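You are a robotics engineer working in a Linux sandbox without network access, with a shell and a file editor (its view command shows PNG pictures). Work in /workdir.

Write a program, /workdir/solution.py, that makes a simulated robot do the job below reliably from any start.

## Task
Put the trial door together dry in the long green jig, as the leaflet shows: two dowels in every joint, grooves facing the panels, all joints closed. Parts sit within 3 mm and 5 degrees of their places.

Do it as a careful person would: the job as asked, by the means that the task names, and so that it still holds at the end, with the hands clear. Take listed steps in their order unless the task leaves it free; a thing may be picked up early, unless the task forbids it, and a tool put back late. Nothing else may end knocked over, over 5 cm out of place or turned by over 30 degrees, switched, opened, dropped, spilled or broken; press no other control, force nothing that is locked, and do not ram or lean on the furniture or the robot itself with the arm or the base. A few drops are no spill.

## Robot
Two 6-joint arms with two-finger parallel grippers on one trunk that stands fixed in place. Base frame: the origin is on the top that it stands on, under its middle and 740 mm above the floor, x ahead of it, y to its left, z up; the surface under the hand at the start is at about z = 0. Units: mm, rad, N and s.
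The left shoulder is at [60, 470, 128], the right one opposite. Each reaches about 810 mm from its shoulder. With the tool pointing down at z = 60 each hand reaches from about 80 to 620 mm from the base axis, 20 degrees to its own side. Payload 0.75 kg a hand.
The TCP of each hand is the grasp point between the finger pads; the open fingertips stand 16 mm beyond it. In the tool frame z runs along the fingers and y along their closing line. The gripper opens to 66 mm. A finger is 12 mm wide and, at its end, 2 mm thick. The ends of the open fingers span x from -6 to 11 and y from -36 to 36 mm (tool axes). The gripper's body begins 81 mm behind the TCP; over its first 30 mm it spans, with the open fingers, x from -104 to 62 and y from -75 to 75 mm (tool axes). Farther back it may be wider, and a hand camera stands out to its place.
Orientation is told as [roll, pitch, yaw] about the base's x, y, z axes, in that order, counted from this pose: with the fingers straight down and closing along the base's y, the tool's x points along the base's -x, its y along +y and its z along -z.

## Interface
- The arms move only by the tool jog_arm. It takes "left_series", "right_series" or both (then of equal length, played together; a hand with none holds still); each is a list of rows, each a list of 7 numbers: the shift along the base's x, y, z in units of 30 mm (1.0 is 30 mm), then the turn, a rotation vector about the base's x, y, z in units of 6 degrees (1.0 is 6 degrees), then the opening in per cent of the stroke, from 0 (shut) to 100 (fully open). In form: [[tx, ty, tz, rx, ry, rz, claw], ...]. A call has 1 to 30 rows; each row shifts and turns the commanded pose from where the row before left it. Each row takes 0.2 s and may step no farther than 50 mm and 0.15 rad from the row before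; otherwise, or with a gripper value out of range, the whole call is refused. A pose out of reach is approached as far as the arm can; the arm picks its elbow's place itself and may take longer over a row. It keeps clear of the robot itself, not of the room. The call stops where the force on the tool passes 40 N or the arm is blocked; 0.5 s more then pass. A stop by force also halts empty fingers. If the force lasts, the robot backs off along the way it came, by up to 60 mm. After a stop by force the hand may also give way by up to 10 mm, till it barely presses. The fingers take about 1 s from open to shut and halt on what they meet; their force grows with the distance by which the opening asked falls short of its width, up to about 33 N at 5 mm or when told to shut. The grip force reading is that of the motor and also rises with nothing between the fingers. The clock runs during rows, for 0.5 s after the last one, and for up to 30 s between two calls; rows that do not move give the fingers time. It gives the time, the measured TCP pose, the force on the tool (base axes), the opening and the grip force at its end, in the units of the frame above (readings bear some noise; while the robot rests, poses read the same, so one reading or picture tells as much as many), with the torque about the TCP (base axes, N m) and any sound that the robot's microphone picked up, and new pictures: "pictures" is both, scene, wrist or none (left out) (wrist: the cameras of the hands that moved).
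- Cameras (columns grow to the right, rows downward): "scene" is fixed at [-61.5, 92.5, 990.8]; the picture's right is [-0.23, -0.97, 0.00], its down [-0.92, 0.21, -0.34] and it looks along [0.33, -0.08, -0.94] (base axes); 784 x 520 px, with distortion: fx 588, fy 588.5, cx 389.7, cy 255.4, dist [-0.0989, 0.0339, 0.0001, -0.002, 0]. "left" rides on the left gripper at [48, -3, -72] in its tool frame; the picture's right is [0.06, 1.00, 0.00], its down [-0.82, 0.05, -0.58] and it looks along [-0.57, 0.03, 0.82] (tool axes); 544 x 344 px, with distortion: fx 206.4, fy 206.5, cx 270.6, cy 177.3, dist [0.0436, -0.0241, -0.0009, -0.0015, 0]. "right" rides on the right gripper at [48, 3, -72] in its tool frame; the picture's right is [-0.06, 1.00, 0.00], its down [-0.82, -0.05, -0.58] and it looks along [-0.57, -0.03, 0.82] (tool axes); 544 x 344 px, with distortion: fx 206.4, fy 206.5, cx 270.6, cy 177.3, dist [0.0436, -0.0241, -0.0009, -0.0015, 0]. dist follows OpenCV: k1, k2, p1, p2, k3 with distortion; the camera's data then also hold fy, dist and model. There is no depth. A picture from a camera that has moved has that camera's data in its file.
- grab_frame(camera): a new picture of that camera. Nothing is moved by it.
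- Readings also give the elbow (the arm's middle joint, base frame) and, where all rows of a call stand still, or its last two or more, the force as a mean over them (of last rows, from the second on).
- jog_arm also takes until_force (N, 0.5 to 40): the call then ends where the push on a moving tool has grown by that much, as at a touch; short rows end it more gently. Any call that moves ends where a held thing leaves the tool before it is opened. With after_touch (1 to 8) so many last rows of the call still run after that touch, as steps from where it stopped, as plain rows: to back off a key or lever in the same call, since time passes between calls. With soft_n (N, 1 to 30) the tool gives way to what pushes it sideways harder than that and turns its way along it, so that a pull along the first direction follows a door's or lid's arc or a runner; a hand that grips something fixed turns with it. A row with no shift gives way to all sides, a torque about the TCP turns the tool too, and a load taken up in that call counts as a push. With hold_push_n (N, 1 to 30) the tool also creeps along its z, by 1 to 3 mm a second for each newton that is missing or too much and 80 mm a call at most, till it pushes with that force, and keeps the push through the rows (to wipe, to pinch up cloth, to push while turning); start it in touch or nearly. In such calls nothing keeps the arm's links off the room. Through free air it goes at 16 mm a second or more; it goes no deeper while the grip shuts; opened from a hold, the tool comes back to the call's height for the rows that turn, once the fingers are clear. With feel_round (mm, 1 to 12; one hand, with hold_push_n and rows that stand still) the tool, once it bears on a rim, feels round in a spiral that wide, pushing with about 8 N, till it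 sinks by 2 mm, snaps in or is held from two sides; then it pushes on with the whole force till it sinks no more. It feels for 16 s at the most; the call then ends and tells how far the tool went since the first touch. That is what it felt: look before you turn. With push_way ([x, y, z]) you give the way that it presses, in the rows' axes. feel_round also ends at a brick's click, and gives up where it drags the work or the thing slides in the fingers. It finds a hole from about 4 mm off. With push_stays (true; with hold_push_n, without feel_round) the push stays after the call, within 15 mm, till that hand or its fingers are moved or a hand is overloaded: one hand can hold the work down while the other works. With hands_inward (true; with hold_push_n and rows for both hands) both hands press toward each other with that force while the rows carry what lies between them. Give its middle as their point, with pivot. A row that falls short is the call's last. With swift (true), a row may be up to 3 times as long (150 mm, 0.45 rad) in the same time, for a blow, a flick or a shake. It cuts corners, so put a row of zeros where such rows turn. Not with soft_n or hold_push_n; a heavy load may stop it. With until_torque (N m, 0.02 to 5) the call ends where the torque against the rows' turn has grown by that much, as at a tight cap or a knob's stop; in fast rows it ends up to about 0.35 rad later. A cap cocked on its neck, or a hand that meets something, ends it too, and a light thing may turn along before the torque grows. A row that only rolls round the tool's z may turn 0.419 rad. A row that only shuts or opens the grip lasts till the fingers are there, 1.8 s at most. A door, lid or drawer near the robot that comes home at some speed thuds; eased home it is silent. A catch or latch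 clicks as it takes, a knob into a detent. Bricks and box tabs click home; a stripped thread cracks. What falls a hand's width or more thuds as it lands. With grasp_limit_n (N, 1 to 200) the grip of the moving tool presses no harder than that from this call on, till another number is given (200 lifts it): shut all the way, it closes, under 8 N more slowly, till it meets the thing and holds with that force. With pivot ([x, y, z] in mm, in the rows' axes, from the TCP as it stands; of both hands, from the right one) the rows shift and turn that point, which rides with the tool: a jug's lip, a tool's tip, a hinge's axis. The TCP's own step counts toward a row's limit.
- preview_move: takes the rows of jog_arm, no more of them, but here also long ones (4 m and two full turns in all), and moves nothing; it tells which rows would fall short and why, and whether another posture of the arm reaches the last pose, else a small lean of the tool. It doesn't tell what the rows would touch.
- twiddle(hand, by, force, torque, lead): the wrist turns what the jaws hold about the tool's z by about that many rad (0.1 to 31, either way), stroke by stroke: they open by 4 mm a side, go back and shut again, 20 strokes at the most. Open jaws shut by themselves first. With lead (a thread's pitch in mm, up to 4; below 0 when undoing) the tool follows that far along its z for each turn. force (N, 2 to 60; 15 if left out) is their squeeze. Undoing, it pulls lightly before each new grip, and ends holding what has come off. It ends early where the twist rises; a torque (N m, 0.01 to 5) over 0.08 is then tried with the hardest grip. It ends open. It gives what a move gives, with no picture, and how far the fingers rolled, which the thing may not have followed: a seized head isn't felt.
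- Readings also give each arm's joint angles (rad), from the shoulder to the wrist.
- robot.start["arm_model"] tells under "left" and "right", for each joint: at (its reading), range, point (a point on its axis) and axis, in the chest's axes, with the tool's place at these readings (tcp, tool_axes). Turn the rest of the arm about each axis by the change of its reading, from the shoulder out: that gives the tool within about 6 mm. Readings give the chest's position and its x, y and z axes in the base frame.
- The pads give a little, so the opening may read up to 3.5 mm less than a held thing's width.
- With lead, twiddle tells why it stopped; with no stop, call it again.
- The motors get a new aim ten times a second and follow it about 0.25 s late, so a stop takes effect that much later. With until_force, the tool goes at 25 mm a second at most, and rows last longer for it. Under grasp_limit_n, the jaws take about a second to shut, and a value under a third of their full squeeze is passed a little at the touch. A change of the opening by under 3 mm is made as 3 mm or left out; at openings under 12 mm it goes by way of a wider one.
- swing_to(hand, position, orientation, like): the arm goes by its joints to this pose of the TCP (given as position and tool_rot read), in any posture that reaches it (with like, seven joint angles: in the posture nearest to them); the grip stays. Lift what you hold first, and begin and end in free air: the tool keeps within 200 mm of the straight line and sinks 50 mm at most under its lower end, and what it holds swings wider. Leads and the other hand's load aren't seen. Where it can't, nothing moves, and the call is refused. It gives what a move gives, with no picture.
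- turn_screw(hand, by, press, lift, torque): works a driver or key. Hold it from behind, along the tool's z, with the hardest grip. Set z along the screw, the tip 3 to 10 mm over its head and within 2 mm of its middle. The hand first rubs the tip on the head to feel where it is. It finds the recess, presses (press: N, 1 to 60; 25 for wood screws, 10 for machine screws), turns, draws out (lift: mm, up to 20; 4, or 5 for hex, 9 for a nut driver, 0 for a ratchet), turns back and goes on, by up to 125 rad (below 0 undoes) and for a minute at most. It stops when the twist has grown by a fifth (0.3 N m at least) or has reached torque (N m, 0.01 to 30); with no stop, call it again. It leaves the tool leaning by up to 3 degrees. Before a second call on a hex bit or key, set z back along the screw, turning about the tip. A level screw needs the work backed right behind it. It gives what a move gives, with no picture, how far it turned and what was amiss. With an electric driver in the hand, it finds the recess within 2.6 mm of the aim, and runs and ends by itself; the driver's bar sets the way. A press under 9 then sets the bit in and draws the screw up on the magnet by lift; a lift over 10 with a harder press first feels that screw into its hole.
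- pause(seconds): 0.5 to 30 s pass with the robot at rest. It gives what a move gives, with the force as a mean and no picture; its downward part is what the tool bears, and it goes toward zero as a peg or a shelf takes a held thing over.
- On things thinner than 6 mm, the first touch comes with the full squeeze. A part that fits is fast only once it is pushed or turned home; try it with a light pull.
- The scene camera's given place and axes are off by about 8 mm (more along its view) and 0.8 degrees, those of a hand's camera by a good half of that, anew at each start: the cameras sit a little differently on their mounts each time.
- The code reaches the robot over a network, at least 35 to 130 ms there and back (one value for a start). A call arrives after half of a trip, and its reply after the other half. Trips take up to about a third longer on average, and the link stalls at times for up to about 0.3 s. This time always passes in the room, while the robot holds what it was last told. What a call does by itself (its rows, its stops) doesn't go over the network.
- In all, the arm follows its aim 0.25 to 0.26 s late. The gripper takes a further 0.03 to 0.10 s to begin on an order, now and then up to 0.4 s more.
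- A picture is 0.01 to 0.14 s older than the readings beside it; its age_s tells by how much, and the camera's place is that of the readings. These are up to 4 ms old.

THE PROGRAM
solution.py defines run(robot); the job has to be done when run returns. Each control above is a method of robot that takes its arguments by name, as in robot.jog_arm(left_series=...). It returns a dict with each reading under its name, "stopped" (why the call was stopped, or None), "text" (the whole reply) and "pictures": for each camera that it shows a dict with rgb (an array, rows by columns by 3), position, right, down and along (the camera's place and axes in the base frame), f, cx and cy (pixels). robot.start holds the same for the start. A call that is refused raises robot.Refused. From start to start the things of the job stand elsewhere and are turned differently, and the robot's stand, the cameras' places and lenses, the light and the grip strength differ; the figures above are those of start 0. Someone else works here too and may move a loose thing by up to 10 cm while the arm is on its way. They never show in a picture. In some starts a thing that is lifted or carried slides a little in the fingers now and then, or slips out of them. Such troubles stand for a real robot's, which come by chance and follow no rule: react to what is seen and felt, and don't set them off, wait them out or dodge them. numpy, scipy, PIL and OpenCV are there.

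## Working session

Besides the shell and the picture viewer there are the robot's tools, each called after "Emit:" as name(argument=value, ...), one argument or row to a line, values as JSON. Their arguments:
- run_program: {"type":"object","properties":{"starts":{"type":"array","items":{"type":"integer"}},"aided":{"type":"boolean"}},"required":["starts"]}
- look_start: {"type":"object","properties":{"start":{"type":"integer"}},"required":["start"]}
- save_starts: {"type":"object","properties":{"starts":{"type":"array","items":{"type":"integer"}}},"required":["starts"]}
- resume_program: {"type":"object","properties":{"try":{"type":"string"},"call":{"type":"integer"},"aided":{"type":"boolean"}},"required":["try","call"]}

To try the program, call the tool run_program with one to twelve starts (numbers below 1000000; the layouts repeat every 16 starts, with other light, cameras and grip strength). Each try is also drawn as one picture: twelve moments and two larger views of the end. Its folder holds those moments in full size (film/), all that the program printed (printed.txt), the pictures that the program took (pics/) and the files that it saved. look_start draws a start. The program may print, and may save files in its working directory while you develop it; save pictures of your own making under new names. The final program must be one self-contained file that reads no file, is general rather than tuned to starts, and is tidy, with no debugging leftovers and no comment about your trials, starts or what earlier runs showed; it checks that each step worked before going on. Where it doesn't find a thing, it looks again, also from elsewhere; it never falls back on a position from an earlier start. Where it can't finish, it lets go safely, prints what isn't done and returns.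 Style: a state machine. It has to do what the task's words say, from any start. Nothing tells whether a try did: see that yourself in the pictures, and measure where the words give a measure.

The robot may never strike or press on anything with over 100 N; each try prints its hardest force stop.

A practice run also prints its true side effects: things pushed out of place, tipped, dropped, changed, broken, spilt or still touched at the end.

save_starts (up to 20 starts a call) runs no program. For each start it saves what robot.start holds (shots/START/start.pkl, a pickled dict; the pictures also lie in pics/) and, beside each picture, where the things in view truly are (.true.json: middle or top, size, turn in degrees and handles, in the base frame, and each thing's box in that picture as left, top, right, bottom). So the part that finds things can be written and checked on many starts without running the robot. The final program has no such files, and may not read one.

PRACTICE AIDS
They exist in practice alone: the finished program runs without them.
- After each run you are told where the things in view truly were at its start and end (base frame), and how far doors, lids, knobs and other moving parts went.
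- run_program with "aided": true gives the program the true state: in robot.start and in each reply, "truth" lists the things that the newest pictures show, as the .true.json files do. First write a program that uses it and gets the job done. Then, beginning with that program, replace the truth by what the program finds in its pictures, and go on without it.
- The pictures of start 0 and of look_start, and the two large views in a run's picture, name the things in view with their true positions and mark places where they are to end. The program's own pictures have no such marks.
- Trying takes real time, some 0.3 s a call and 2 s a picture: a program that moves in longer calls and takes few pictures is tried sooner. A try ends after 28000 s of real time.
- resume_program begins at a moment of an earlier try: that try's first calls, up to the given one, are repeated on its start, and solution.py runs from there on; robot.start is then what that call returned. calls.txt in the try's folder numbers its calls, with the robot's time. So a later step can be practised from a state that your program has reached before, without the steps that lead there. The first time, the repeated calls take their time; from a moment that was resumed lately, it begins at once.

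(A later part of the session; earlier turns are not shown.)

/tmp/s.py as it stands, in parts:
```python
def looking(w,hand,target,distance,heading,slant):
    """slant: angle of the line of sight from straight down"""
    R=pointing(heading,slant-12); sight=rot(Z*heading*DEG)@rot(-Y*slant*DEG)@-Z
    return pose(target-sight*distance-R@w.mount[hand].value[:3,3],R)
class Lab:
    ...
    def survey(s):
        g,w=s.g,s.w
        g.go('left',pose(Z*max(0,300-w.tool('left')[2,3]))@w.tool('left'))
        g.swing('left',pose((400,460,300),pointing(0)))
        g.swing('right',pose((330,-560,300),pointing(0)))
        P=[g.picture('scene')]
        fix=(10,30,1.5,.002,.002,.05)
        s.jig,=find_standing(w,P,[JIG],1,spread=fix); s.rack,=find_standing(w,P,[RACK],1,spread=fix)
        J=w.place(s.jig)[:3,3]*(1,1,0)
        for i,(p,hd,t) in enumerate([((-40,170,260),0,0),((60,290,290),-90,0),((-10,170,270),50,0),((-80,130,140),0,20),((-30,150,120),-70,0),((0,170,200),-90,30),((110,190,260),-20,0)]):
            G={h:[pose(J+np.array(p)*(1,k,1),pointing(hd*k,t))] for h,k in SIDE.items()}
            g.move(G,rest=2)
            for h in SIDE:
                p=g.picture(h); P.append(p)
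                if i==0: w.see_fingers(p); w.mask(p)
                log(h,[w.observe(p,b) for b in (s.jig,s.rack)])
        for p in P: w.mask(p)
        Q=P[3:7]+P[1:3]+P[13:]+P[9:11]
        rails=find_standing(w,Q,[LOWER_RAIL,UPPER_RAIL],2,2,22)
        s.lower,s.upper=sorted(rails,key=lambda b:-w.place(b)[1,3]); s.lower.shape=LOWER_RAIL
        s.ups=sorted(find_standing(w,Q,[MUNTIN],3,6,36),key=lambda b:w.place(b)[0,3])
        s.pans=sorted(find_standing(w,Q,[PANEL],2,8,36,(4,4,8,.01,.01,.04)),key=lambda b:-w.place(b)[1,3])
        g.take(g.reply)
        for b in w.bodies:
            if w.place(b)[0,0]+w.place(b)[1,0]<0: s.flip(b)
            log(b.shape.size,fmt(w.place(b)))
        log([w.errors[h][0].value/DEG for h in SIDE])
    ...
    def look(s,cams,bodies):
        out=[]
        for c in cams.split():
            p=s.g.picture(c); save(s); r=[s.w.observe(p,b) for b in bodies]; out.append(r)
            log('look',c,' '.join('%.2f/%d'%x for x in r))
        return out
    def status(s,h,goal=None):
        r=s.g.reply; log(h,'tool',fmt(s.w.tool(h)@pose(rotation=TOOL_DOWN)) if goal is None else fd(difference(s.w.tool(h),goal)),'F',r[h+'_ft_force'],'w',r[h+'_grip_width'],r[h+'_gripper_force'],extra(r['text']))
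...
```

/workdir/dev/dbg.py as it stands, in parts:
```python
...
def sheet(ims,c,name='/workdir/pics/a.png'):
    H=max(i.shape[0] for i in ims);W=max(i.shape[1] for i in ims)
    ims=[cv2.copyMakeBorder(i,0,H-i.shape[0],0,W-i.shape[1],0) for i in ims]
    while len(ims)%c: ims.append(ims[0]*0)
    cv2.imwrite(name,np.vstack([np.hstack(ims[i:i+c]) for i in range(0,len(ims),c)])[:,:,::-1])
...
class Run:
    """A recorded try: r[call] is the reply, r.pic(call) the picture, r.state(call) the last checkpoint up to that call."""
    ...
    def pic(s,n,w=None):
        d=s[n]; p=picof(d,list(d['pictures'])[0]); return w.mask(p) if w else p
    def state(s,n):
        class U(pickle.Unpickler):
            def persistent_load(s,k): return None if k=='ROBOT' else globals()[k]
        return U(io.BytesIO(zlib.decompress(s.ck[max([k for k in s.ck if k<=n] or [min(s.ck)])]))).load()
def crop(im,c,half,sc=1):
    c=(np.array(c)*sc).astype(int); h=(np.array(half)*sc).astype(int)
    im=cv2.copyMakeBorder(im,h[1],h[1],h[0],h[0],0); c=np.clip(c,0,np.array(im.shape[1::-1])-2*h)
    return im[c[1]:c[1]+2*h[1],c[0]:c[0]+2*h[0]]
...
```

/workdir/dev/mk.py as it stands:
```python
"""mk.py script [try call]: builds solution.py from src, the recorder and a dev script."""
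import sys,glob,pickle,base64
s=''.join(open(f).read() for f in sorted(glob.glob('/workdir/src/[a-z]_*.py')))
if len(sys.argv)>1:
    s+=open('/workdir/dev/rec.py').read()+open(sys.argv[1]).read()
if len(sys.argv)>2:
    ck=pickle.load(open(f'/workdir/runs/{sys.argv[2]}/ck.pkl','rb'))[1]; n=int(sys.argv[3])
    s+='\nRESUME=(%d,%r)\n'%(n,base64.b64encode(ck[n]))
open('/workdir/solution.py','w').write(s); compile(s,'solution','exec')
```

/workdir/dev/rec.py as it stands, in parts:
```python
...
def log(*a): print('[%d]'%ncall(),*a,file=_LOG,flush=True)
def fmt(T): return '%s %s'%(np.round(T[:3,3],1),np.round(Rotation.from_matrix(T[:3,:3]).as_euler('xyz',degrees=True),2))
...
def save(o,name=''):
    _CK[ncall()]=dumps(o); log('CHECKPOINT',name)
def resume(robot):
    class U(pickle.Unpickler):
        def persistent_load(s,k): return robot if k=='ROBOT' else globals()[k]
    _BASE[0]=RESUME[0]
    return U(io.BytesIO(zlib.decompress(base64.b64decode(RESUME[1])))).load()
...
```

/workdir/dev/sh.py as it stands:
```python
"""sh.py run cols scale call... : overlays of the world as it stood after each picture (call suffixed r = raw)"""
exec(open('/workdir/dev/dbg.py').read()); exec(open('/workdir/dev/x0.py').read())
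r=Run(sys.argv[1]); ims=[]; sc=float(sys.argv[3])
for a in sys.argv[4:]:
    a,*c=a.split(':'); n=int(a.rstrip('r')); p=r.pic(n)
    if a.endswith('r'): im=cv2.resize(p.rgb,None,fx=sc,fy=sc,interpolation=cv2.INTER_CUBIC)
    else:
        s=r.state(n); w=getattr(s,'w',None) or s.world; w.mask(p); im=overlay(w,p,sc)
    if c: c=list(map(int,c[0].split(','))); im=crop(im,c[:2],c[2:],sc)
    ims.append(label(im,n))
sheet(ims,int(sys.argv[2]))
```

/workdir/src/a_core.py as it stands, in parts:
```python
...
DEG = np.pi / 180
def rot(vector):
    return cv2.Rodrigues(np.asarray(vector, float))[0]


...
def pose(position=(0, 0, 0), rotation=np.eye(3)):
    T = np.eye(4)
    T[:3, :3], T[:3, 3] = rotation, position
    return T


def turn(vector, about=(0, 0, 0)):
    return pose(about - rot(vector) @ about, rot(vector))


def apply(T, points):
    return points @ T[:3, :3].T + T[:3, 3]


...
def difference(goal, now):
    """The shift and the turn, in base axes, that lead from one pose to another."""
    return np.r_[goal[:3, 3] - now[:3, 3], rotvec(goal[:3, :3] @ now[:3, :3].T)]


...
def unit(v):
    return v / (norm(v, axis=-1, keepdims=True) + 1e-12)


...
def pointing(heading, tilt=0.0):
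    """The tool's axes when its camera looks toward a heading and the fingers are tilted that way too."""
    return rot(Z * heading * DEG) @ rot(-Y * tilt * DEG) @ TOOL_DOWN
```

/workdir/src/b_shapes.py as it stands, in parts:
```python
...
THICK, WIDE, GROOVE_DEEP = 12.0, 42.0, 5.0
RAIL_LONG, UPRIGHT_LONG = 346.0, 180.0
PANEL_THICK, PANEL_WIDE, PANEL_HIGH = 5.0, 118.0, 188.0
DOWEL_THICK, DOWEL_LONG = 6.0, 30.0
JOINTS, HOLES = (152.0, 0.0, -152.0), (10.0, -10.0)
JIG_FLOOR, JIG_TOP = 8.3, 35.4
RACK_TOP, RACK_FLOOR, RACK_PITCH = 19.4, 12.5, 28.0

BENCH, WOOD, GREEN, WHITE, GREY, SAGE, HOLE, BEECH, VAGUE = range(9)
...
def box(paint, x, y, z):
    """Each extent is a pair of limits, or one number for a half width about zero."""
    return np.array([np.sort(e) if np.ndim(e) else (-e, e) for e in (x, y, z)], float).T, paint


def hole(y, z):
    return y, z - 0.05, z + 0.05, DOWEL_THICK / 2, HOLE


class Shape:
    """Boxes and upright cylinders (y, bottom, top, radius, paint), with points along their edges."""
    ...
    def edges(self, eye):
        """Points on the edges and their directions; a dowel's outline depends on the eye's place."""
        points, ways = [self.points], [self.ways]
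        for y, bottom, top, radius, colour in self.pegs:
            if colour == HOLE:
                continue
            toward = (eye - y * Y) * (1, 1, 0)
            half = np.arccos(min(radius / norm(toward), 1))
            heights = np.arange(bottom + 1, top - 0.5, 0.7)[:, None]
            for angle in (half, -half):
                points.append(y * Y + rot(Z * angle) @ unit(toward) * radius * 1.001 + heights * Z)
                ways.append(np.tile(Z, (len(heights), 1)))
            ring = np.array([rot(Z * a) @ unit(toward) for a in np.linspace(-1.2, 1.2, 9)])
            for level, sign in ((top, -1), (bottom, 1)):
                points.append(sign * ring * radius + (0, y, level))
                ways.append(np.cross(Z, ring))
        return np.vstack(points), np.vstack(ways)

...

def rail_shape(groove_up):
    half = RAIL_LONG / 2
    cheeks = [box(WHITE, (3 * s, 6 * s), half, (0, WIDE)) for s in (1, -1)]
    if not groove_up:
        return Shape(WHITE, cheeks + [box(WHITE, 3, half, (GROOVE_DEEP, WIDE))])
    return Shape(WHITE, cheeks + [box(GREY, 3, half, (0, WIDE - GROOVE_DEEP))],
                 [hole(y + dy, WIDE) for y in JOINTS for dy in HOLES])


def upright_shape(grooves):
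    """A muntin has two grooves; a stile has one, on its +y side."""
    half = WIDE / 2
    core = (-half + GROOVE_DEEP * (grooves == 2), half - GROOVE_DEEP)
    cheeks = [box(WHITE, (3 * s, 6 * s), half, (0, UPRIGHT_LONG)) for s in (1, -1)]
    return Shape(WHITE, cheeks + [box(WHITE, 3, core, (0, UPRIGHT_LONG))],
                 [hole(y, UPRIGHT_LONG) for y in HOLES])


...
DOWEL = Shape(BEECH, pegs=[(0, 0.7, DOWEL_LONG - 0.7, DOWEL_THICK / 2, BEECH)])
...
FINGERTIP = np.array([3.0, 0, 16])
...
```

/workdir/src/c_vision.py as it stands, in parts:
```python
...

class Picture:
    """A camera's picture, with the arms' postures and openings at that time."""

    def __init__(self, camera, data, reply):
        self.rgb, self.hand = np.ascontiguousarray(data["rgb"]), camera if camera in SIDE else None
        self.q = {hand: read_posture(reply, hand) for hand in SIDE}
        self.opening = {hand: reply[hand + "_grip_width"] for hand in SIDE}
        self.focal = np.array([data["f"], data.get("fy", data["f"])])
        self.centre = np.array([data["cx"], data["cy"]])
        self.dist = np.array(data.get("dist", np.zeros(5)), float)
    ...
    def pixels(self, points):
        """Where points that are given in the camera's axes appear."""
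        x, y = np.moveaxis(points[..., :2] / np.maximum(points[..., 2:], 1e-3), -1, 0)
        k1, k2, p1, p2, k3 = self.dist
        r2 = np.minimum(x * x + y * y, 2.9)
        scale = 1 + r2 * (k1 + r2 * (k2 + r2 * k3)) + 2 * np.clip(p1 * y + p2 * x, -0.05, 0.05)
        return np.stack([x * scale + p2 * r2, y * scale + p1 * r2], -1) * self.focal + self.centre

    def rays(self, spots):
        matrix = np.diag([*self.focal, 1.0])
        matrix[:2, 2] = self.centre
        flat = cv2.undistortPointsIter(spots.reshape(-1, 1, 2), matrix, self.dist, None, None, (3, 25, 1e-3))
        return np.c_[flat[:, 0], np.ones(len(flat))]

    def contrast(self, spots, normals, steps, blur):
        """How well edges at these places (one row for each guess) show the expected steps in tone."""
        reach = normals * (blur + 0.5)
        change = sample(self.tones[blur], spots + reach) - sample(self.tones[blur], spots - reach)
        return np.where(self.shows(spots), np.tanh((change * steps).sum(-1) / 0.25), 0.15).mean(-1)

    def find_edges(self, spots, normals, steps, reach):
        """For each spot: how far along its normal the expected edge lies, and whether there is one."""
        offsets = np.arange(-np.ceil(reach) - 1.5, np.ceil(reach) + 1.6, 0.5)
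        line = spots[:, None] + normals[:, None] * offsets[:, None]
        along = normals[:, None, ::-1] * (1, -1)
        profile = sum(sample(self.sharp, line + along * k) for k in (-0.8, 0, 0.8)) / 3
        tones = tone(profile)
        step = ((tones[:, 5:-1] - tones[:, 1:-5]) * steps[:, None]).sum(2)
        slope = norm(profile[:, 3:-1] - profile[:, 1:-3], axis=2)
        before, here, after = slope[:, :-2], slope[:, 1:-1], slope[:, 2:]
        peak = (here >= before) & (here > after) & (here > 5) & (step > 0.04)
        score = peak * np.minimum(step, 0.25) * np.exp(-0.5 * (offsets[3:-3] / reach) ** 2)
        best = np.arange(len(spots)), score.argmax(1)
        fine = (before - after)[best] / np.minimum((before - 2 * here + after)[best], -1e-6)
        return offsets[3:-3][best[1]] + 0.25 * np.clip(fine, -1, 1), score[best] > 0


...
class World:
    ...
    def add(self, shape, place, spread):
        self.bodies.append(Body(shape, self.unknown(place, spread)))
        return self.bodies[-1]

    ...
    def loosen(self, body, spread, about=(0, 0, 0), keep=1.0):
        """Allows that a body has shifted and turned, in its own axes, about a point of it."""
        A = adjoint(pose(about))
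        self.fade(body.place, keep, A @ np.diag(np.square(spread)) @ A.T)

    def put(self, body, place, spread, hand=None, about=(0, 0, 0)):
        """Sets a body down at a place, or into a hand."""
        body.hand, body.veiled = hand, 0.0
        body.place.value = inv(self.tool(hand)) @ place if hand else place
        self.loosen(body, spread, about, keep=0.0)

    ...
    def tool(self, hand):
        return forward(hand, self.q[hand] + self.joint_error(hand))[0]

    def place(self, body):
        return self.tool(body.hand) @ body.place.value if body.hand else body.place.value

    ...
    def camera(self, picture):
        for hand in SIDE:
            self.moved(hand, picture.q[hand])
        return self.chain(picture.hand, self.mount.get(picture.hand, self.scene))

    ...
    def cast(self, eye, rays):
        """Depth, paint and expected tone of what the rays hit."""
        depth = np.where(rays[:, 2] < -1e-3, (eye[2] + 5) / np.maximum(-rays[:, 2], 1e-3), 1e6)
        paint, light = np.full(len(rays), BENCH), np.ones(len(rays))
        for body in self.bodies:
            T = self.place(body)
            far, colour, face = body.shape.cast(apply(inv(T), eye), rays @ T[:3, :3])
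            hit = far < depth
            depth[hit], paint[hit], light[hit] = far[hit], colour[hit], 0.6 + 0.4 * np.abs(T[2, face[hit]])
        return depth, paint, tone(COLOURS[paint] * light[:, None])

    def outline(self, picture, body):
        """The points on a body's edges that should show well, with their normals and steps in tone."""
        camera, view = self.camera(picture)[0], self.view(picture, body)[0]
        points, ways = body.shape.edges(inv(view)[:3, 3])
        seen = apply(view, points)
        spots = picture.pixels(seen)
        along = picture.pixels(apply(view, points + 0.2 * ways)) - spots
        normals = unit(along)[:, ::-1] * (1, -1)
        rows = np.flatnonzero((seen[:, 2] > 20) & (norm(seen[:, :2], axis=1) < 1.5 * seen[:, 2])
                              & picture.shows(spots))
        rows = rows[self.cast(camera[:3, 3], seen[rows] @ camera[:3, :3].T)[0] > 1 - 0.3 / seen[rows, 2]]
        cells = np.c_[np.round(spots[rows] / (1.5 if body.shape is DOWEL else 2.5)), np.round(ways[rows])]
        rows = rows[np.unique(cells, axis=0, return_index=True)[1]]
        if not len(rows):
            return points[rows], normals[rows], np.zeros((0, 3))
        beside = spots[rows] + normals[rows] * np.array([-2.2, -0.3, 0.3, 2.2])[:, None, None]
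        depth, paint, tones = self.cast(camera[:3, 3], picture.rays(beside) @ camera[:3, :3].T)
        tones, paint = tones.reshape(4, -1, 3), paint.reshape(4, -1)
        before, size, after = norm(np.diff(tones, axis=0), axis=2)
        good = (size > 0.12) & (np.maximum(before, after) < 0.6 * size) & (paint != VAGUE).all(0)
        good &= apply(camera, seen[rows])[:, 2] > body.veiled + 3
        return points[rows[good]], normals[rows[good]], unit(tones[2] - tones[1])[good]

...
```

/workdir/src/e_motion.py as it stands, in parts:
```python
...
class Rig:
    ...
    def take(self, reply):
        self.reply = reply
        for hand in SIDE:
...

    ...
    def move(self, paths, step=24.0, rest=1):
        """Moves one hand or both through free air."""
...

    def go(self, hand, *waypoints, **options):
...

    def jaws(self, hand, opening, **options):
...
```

```bash
cd /workdir
python3 - <<'E'
p='/workdir/src/b_shapes.py'; s=open(p).read()
s=s.replace("RAIL_LONG, UPRIGHT_LONG = 346.0, 180.0","RAIL_LONG, RAIL_HIGH, UPRIGHT_LONG = 346.0, 45.0, 180.0")
a=s.index("def rail_shape"); b=s.index("def upright_shape")
s=s[:a]+'''def rail_shape(groove_up):
    half, floor = RAIL_LONG / 2, RAIL_HIGH - GROOVE_DEEP
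    cheeks = [box(WHITE, (3 * s, 6 * s), half, (0, RAIL_HIGH)) for s in (1, -1)]
    if not groove_up:
        return Shape(WHITE, cheeks + [box(WHITE, 3, half, (GROOVE_DEEP, RAIL_HIGH))])
    return Shape(WHITE, cheeks + [box(GREY, 3, half, (0, floor))],
                 [hole(y + dy, floor) for y in JOINTS for dy in HOLES])


'''+s[b:]
open(p,'w').write(s)
E
sed -i 's/\[LOWER_RAIL,UPPER_RAIL\],2,2,22/[LOWER_RAIL,UPPER_RAIL],2,1.5,22/' dev/x0.py
cat > dev/x1.py <<'E'
@recorded
def run(robot):
    s=Lab(robot); g,w=s.g,s.w; s.survey(); save(s,'survey')
    rail=s.lower
    def grasp(up): return w.place(rail)@pose((0,0,RAIL_HIGH-13+up),rot(-Y*9*DEG)@pointing(-90,15))@pose(-FINGERTIP)
    J=w.place(s.jig)
    g.arms['left'].opening=34
    g.move({'left':[pose((0,-40,190))@grasp(0),pose((0,-30,70))@grasp(0)],'right':[looking(w,'right',apply(J,np.array([0,-60,50])),220,65,55)]})
    s.look('left',[rail,s.jig]+s.ups)
    g.go('left',grasp(25),step=12); s.status('left',grasp(25))
    s.look('left',[rail,s.jig]+s.ups); log(fmt(w.place(rail)))
    g.go('left',grasp(0),step=6); s.status('left',grasp(0))
    g.jaws('left',0); s.status('left',grasp(0))
    w.put(rail,w.place(rail)@turn(-Y*8*DEG,np.array([0,0,RAIL_HIGH-10])),(1,1.5,1.5,.02,.05,.01),'left',(0,0,RAIL_HIGH-10))
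    T=w.tool('left')
    def held(c):
        w.loosen(rail,(.1,.3,.3,.03,.01,.003),(0,0,RAIL_HIGH-10)); s.look(c,[rail,s.jig,s.rack]); log('held',fmt(rail.place.value),fmt(w.place(rail)))
    for z in (10,25,60,185):
        g.go('left',pose(Z*z)@T,step=8 if z<50 else 24); s.status('left'); held('left right')
    def seat(up): return w.place(s.jig)@pose(Z*(JIG_FLOOR+up))@inv(rail.place.value)
    g.go('left',pose((-60,-110,185))@T,pose(Y*110)@seat(180),seat(70),seat(45)); s.status('left',seat(45))
    held('left right')
    g.go('left',seat(31),step=5); s.status('left',seat(31))
    held('left right'); s.status('left',seat(31))
    for up in (12,3,0,-4):
        g.go('left',seat(up),step=3); s.status('left',seat(up))
    g.jaws('left',22); w.put(rail,w.place(rail),(.5,.5,2,.005,.02,.003)); s.status('left')
    g.go('left',pose(Z*40)@w.tool('left'))
    s.look('left right',[rail,s.jig,s.rack]); log('rail',fmt(inv(w.place(s.jig))@w.place(rail))); save(s,'rail in')
    s.dowels=[w.add(DOWEL,w.place(s.rack)@pose((0,(5.5-i)*RACK_PITCH,RACK_FLOOR)),(.4,.4,.7,.02,.02,1e-3)) for i in range(12)]
    d=s.dowels[0]
    def grasp(up): return pose(apply(w.place(d),Z*(DOWEL_LONG-10))+Z*up,J[:3,:3]@pointing(-90))@pose(-FINGERTIP)
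    g.go('left',grasp(60),grasp(25)); s.look('left right',[s.rack]+s.dowels[:3]); log([fmt(inv(w.place(s.rack))@w.place(b)) for b in s.dowels[:3]])
    g.go('left',grasp(0),step=6); s.status('left',grasp(0)); s.look('left',[s.rack]+s.dowels[:3]); log([fmt(inv(w.place(s.rack))@w.place(b)) for b in s.dowels[:3]])
    g.jaws('left',0); s.status('left',grasp(0)); s.look('left',[s.rack])
    w.put(d,w.place(d),(.5,.5,.5,.03,.03,1e-3),'left',(0,0,DOWEL_LONG-6))
    g.go('left',pose(Z*25)@w.tool('left'),step=6); s.status('left'); s.look('left',[s.rack])
    g.go('left',pose((40,-60,50))@w.tool('left')); s.look('left',[])
    g.go('right',looking(w,'right',w.place(d)[:3,3]+Z*10,200,70,80)); s.look('right',[]); save(s,'dowel up')
E
cat dev/x0.py dev/x1.py > /tmp/s.py; python3 dev/mk.py /tmp/s.py
cat > dev/lg <<'E'
#!/bin/bash
grep -v 'CHECKPOINT $' /workdir/runs/$1*/log.txt | sed 's/np.float64//g' | cut -c1-${3:-220} | tail -n +${2:-1}
E
chmod +x dev/lg
```

```text
(no output)
```

Emit:
run_program(
  starts=[0],
)

```text
start 0: the program ran to its end; ended at 91 s after 71 calls; force stops 0; side effects: door dowel is still touched; picture: runs/010_start0/film.png
truly, at the start (base frame, mm): 
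truly, at the end (base frame, mm):
```

```bash
cd /workdir && dev/lg 010 15
```

```text
[25] [ 79.  400.4  35.5] [323.3   2.    0.5] [-0.   -0.04  1.01]
[25] [ 24.  351.   19.4] [223.4   0.3   0.5] [0.06 0.04 1.05]
[25] [ 12. 346.  45.] [364.7 250.7   4.3] [-0.18 -0.33 91.06]
[25] [ 12. 346.  45.] [ 373.7 -245.1    2.6] [-0.22  0.22 90.93]
[25] [ 12.    42.   180.05] [262.  336.3   7.4] [ 0.22 -0.16  1.04]
[25] [ 12.    42.   180.05] [412.8 338.8   7.2] [ 0.15 -0.43  0.28]
[25] [ 12.    42.   180.05] [261.7 369.6   6. ] [0.14 0.   0.18]
[25] [  5. 118. 188.] [ 358.6 -370.7    8.5] [ 0.13 -0.24 89.35]
[25] [  5. 118. 188.] [ 358.  -312.9    6.7] [ 0.01  0.96 90.87]
[25] [array([-2.28, -0.66,  0.62,  3.45,  1.04,  0.04]), array([ 0.77, -0.22,  0.22, -0.18, -2.82,  0.94])]
[25] CHECKPOINT survey
[27] look left 0.66/366 0.97/179 0.00/0 0.00/0 1.00/26
[28] left tool [-0.92 -0.28  0.19 -0.18 -0.    0.11] F [0.6, -1.5, 3.4] w 34.0 0.2 []
[29] look left 0.68/354 0.66/149 0.00/0 0.00/0 0.00/0
[29] [364.5 251.4   4.4] [-0.1  -0.89 90.98]
[30] left tool [ 0.68 -0.2   0.61 -0.05  0.06  0.29] F [0.1, -1.3, 2.8] w 34.0 0.0 []
[31] left tool [ 0.15 -1.53 -0.53 -0.44 -0.32  0.5 ] F [1.7, -3.8, 1.5] w 11.6 32.9 []
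[32] left tool [361.8 246.6  59.1] [  9.51 -14.65  -0.11] F [-2.4, -0.6, -8.4] w 11.5 32.9 []
[33] look left 0.85/343 0.67/144 0.00/0
[34] look right 0.67/81 0.94/265 0.83/60
[34] held [ 8.   2.1 47.2] [-168.89    1.81   91.1 ] [365.2 256.9  12.3] [ -3.54 -11.29  91.66]
[35] left tool [358.5 246.   70.6] [ 10.29 -14.11  -0.36] F [-5.7, 1.9, -10.8] w 11.6 33.0 []
[36] look left 0.90/382 0.74/153 0.00/0
[37] look right 0.74/91 0.95/254 0.87/63
[37] held [ 4.9  2.2 47.4] [-174.38    2.05   90.38] [364.9 256.5  24.4] [ -8.7  -12.07  92.3 ]
[38] left tool [363.1 246.5 111.7] [  9.61 -15.07  -1.15] F [-0.6, -0.6, -6.7] w 11.3 33.0 []
[39] look left 0.73/409 0.89/160 0.00/0
[40] look right 0.33/63 0.96/254 0.84/63
[40] held [ 4.3  1.7 47.9] [-175.68    1.72   89.78] [371.8 256.2  65.5] [-11.14 -10.89  92.04]
[41] left tool [361.6 246.2 238.1] [  9.53 -15.16  -1.36] F [0.1, 0.4, -6.0] w 11.3 32.4 []
[42] look left 0.70/412 0.93/75 0.00/0
[43] look right 0.29/100 0.97/253 0.86/63
[43] held [ 4.3  1.8 48.2] [-175.8     1.98   89.73] [370.5 255.7 191.7] [-11.43 -11.    91.98]
[45] left tool [ 0.65  0.9  -3.13  0.54 -0.16 -0.09] F [2.3, -2.8, 1.8] w 11.3 32.6 []
[46] look left 0.72/413 0.85/244 0.90/110
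[47] look right 0.77/275 0.82/155 0.82/61
[47] held [ 2.8  1.1 47.9] [-178.79    1.02   89.65] [322.2   1.7  50.8] [-2.32  0.81  0.88]
[48] left tool [ 1.45  0.11 -1.64  0.17  0.18 -0.23] F [-6.2, 12.4, -3.7] w 11.3 33.2 []
[49] look left 0.74/405 0.89/250 0.88/104
[50] look right 0.80/276 0.79/156 0.77/61
[50] held [ 2.8  1.3 47.7] [-178.81    1.16   89.69] [324.2   1.5  38.4] [0.17 0.01 0.7 ]
[50] left tool [ 1.    0.12 -1.82  0.12  0.19 -0.24] F [-6.2, 12.4, -3.7] w 11.3 33.2 []
[51] left tool [ 1.09 -0.01 -1.61  0.19 -0.28  0.02] F [1.2, -3.0, 1.6] w 11.3 32.7 []
[52] left tool [ 1.26  0.35 -1.78  0.18 -0.14  0.06] F [1.6, -1.7, 1.8] w 11.3 32.7 []
[53] left tool [ 1.16  0.15  1.06  0.19 -0.24 -0.07] F [1.5, -2.0, -1.5] w 11.3 33.3 []
[54] left tool [ 1.01 -0.06  3.9  -0.23 -0.38  0.01] F [4.6, -5.1, 15.6] w 11.2 33.6 []
[55] left tool [323.   -0.7  52.2] [ -0.81  -1.   -89.5 ] F [1.8, -2.2, 6.0] w 22.2 0.1 []
[57] look left 0.83/288 0.90/311 0.88/106
[58] look right 0.91/230 0.75/168 0.85/60
[58] rail [ 0.3 -0.1  8.1] [-0.14 -0.59  0.01]
[58] CHECKPOINT rail in
[60] look left 0.99/216 0.35/26 0.25/28 0.17/29
[61] look right 0.85/61 0.36/11 0.78/9 0.64/11
[61] ['[  0.2 154.2  12.6] [-0.01  0.01 -0.03]', '[  0.2 126.2  12.6] [-0.04  0.37 -0.03]', '[ 0.  98.2 12.6] [-0.01 -0.07 -0.03]']
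[62] left tool [ 0.16  0.33  1.82 -0.32 -0.32 -0.13] F [1.8, -1.0, 3.8] w 22.2 0.1 []
[63] look left 0.98/200 0.25/32 0.18/38 0.11/36
[63] ['[  0.2 154.2  12.6] [-0.01  0.01 -0.03]', '[  0.2 126.2  12.6] [-0.03  0.36 -0.03]', '[ 0.  98.2 12.6] [-0.01 -0.08 -0.03]']
[64] left tool [-0.45  0.44  1.09 -0.4  -0.2   0.  ] F [0.6, -0.8, 3.6] w 4.5 32.9 []
[65] look left 0.98/132
[66] left tool [219.8 150.3  76.6] [  0.24  -0.53 -89.07] F [-0.1, 1.5, -4.7] w 4.5 33.1 []
[67] look left 0.97/144
[69] look left 
[71] look right 
[71] CHECKPOINT dowel up
[71] real 78.60394191741943
```

```bash
cd /workdir && python3 dev/sh.py 010_start0 3 6 60r:272,100,50,60 63r:272,130,50,60 65r:272,140,50,60 67r:272,140,50,60 69r:272,140,50,60 71r:272,90,50,60 && echo ok
```

```text
ok
```

View /workdir/pics/a.png

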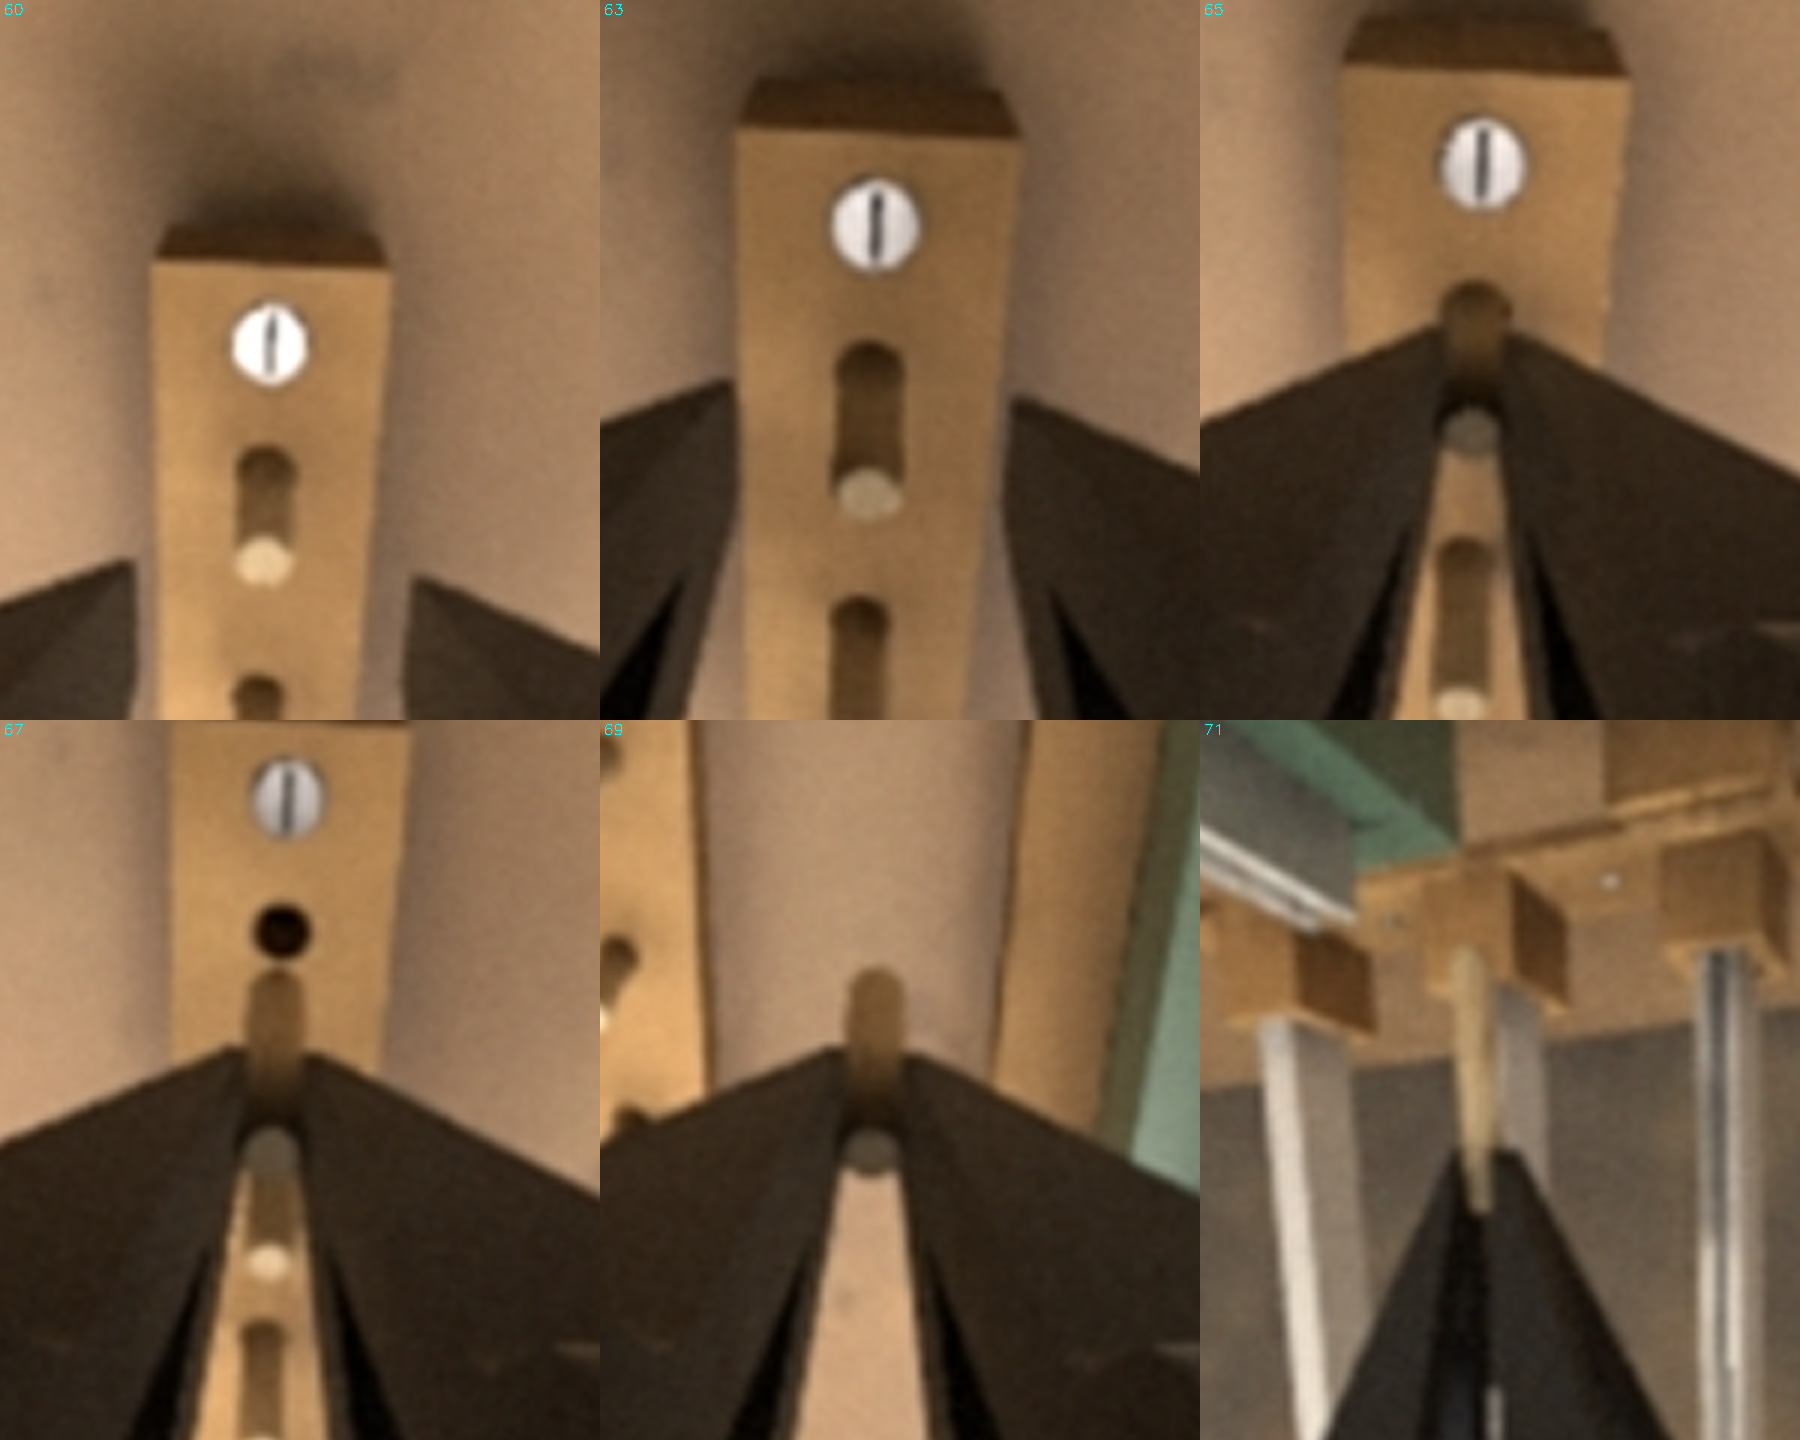

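```bash
cd /workdir && cat > /tmp/v.py <<'E'
exec(open('/workdir/dev/dbg.py').read()); exec(open('/workdir/dev/x0.py').read())
r=Run('010_start0')
def cam(n,frame):
    s=r.state(n); p=r.pic(n,s.w); C=s.w.camera(p)[0]
    return p,inv(s.w.tool('left') if frame=='tool' else s.w.place(s.rack))@C
def tri(obs,frame):
    A=np.zeros((3,3));b=np.zeros(3)
    for n,u in obs:
        p,T=cam(n,frame); d=unit(p.rays(np.array([u],float))[0]@T[:3,:3].T); M=np.eye(3)-np.outer(d,d); A+=M;b+=M@T[:3,3]
    return np.linalg.solve(A,b)
def at(n,u,k,z,frame):
    p,T=cam(n,frame); d=p.rays(np.array([u],float))[0]@T[:3,:3].T; return T[:3,3]+d*(z-T[k,3])/d[k]
O={60:(222,40,0,0),63:(222,70,600,0),65:(222,80,1200,0),67:(222,80,0,720),69:(222,80,600,720),71:(222,30,1200,720)}
def U(n,x,y): o=O[n]; return np.array([(x-o[2]+.5)/6-.5+o[0],(y-o[3]+.5)/6-.5+o[1]])
print('hole',at(67,U(67,282,931),2,19.4,'rack'))
print('top',at(60,U(60,264,562),1,154,'rack'),at(63,U(63,869,494),1,154,'rack'),at(65,U(65,1472,431),1,154,'rack'),at(67,U(67,267,1263),1,126,'rack'))
print('top held',tri([(69,U(69,870,1152)),(71,U(71,1482,1213))],'tool'),'tip',tri([(69,U(69,878,990)),(71,U(71,1466,948))],'tool'))
print(fmt(r.state(71).dowels[0].place.value))
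s=r.state(71); ims=[]
for n in (71,58,61):
    s=r.state(n); p=r.pic(n,s.w); V=inv(s.w.camera(p)[0])@s.w.tool('left'); im=cv2.resize(np.uint8(255*(p.rgb/255)**.6),None,fx=4,fy=4,interpolation=cv2.INTER_CUBIC)
    for x,y,z in (((-25,25),(-75,75),(-81,-111)),((-110,0),(-32,32),(-81,-160)),((0,64),(-14,14),(-62,-111))):
        C=np.stack(np.meshgrid(x,y,z),-1).reshape(-1,3); u=np.int32(p.pixels(apply(V,C))*4+1.5)
        for i in range(8):
            for j in range(i):
                if (C[i]!=C[j]).sum()==1: cv2.line(im,tuple(map(int,u[i])),tuple(map(int,u[j])),(0,255,0),1)
    ims.append(crop(im,p.pixels(apply(V,np.array([-20,0,-90]))),(110,90),4)[::-1,::-1])
sheet(ims[1:],2)
E
python3 /tmp/v.py
```

```text
hole [  0.01 154.19  19.4 ]
top [  0.25 154.    44.98] [  0.39 154.    42.51] [  0.   154.    41.07] [ -0.38 126.    42.66]
top held [1.68 0.76 9.22] tip [ 1.34  0.9  45.16]
[ 2.8  0.4 37.1] [-179.61   -0.29   90.08]
```

View /workdir/pics/a.png

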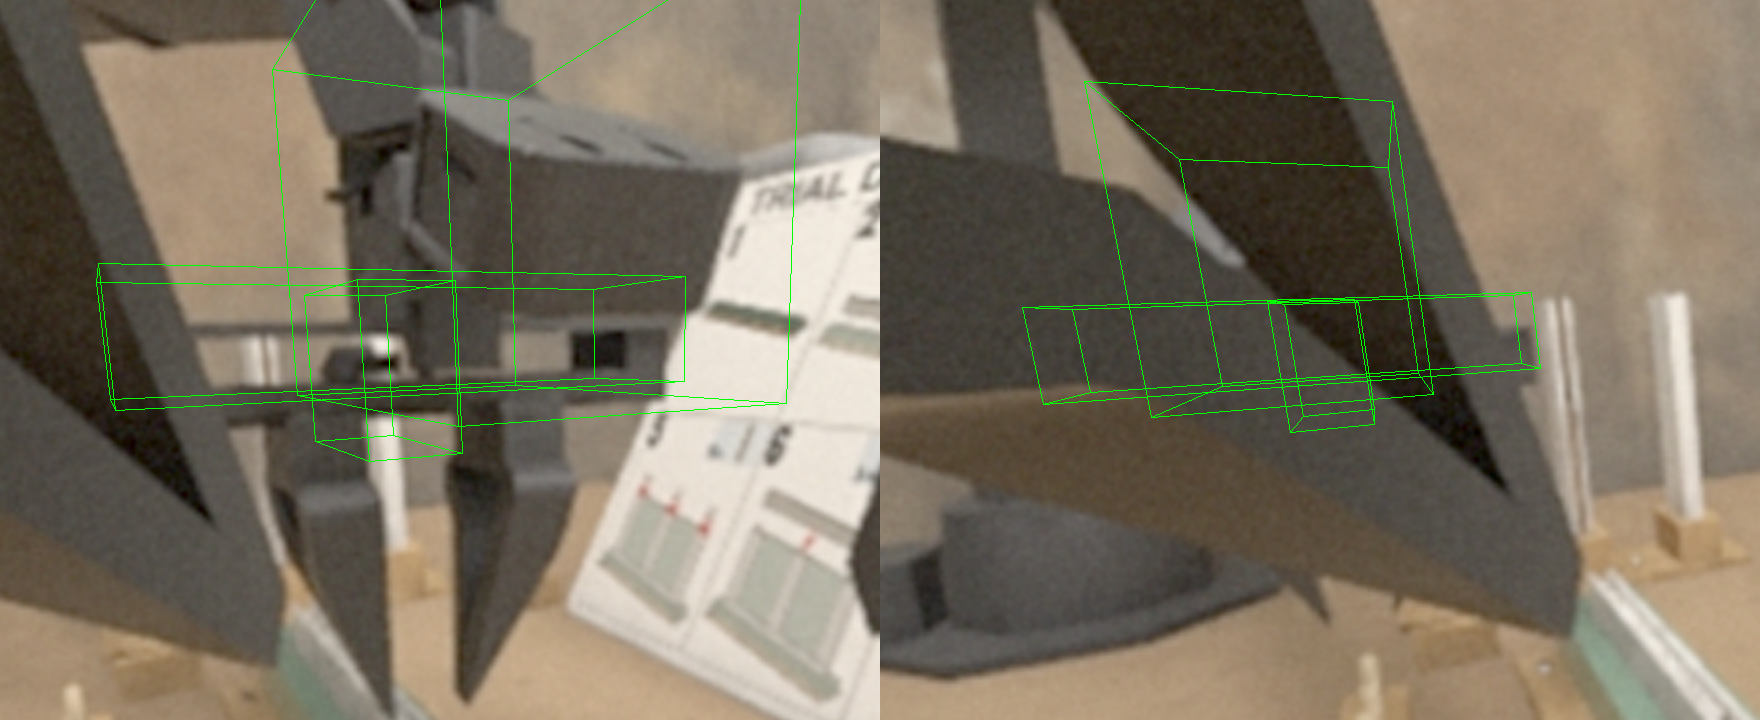

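```bash
cd /workdir
python3 - <<'E'
p='/workdir/src/b_shapes.py'; s=open(p).read()
s=s.replace("DOWEL_THICK, DOWEL_LONG = 6.0, 30.0","DOWEL_THICK, DOWEL_LONG = 6.0, 36.0").replace("19.4, 12.5, 28.0","19.4, 6.5, 28.0")
s=s.replace("for level, sign in ((top, -1), (bottom, 1)):","for level, sign in ((top, -1), (top, 1), (bottom, 1)):")
open(p,'w').write(s)
p='/workdir/src/c_vision.py'; s=open(p).read()
s=s.replace('''class Picture:
''','''def rise(change, steps):
    """The part of changes in tone that goes the expected way; where none is expected, any way counts."""
    return np.where(steps.any(-1), (change * steps).sum(-1), norm(change, axis=-1))


class Picture:
''',1)
s=s.replace("np.tanh((change * steps).sum(-1) / 0.25)","np.tanh(rise(change, steps) / 0.25)")
s=s.replace("step = ((tones[:, 5:-1] - tones[:, 1:-5]) * steps[:, None]).sum(2)","step = rise(tones[:, 5:-1] - tones[:, 1:-5], steps[:, None])")
s=s.replace("0.6 + 0.4 * np.abs(T[2, face[hit]])","0.55 + 0.45 * np.abs(T[2, face[hit]])")
s=s.replace("unit(tones[2] - tones[1])[good]","unit(tones[2] - tones[1])[good] * (body.shape is not DOWEL)")
open(p,'w').write(s)
E
cat > dev/x1.py <<'E'
@recorded
def run(robot):
    s=resume(robot); g,w=s.g,s.w; g.take(robot.start)
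    rail=s.lower; d=s.dowels[0]; J=w.place(s.jig)
    for b in s.dowels: b.place.value=b.place.value@pose(-6*Z)
    def held(c):
        w.loosen(d,(.2,.5,.5,.03,.01,1e-4),(0,0,DOWEL_LONG-5)); s.look(c,[s.jig,rail,d]); log('held',fmt(d.place.value),'| in rail',fmt(inv(w.place(rail))@w.place(d)))
    held('left right')
    def at(x,y,z): return pose(apply(w.place(rail),np.array([x,142+y,RAIL_HIGH+z])),J[:3,:3]@pointing(-90))@pose(-d.place.value[:3,3])
    g.move({'left':[at(0,0,40),at(0,0,12)],'right':[looking(w,'right',apply(J,np.array([0,142,60])),230,65,75)]},step=12)
    held('left right'); save(s,'above')
    for x,y in ((0,2.5),(2,0),(0,1.3),(1.1,0)):
        log('OFFSET',x,y)
        g.go('left',at(x,y,8),at(x,y,2),step=2); s.status('left',at(0,0,0)); held('left')
        for z in (-2,-6,-10):
            g.go('left',at(x,y,z),step=1); s.status('left',at(0,0,0))
            if difference(w.tool('left'),at(0,0,0))[2]>z+3: break
        held('left right')
        g.go('left',pose(Z*15)@w.tool('left'),step=4); s.status('left',at(0,0,0)); held('left')
E
cat dev/x0.py dev/x1.py > /tmp/s.py; python3 dev/mk.py /tmp/s.py 010_start0 71
```

```text
(no output)
```

Emit:
resume_program(
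  try="010_start0",
  call=71,
)

```text
start 0: the program ran to its end; ended at 93 s after 3 calls; force stops 0; side effects: door dowel is still touched; picture: runs/011_start0/film.png
truly, at the start (base frame, mm): 
truly, at the end (base frame, mm): 
t',apply(J,np.array([0,142,60])),230,65,75)]},step=12)
    ~~~~~~^^^^^^^^^^^^^^^^^^^^^^^^^^^^^^^^^^^^^^^^^^^^^^^^^^^^^^^^^^^^^^^^^^^^^^^^^^^^^^^^^^^^^^^^^^^^^^^^^^^^^^^^^^^^^^^
  File "solution.py", line 820, in move
    raise Trouble("a move was cut short")
<run_path>.Trouble: a move was cut short
```

```bash
cd /workdir && dev/lg 011
```

```text
[72] look left 0.75/250 0.97/232 0.94/18
[73] look right 0.93/88 0.95/104 0.81/47
[73] held [ 2.2  0.2 42.1] [179.65   0.22  90.07] | in rail [-60.4  91.7  76.2] [-0.89  0.46 -0.07]
[74] Traceback (most recent call last):
  File "solution.py", line 876, in run
    try: main(Recorder(robot))
         ~~~~^^^^^^^^^^^^^^^^^
  File "solution.py", line 933, in run
    g.move({'left':[at(0,0,40),at(0,0,12)],'right':[looking(w,'right',apply(J,np.array([0,142,60])),230,65,75)]},step=12)
    ~~~~~~^^^^^^^^^^^^^^^^^^^^^^^^^^^^^^^^^^^^^^^^^^^^^^^^^^^^^^^^^^^^^^^^^^^^^^^^^^^^^^^^^^^^^^^^^^^^^^^^^^^^^^^^^^^^^^^
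  File "solution.py", line 820, in move
    raise Trouble("a move was cut short")
<run_path>.Trouble: a move was cut short

[74] real 2.792125940322876
```

```bash
cd /workdir && sed -i "s/g.move({'left':\[at(0,0,40),at(0,0,12)\].*/g.go('left',at(0,0,40),at(0,0,12),step=12)/" dev/x1.py && cat dev/x0.py dev/x1.py > /tmp/s.py; python3 dev/mk.py /tmp/s.py 010_start0 71
```

```text
(no output)
```

Emit:
resume_program(
  try="010_start0",
  call=71,
)

```text
start 0: the program ran to its end; ended at 132 s after 41 calls; force stops 0; side effects: door dowel is still touched; picture: runs/012_start0/film.png
truly, at the start (base frame, mm): 
truly, at the end (base frame, mm):
```

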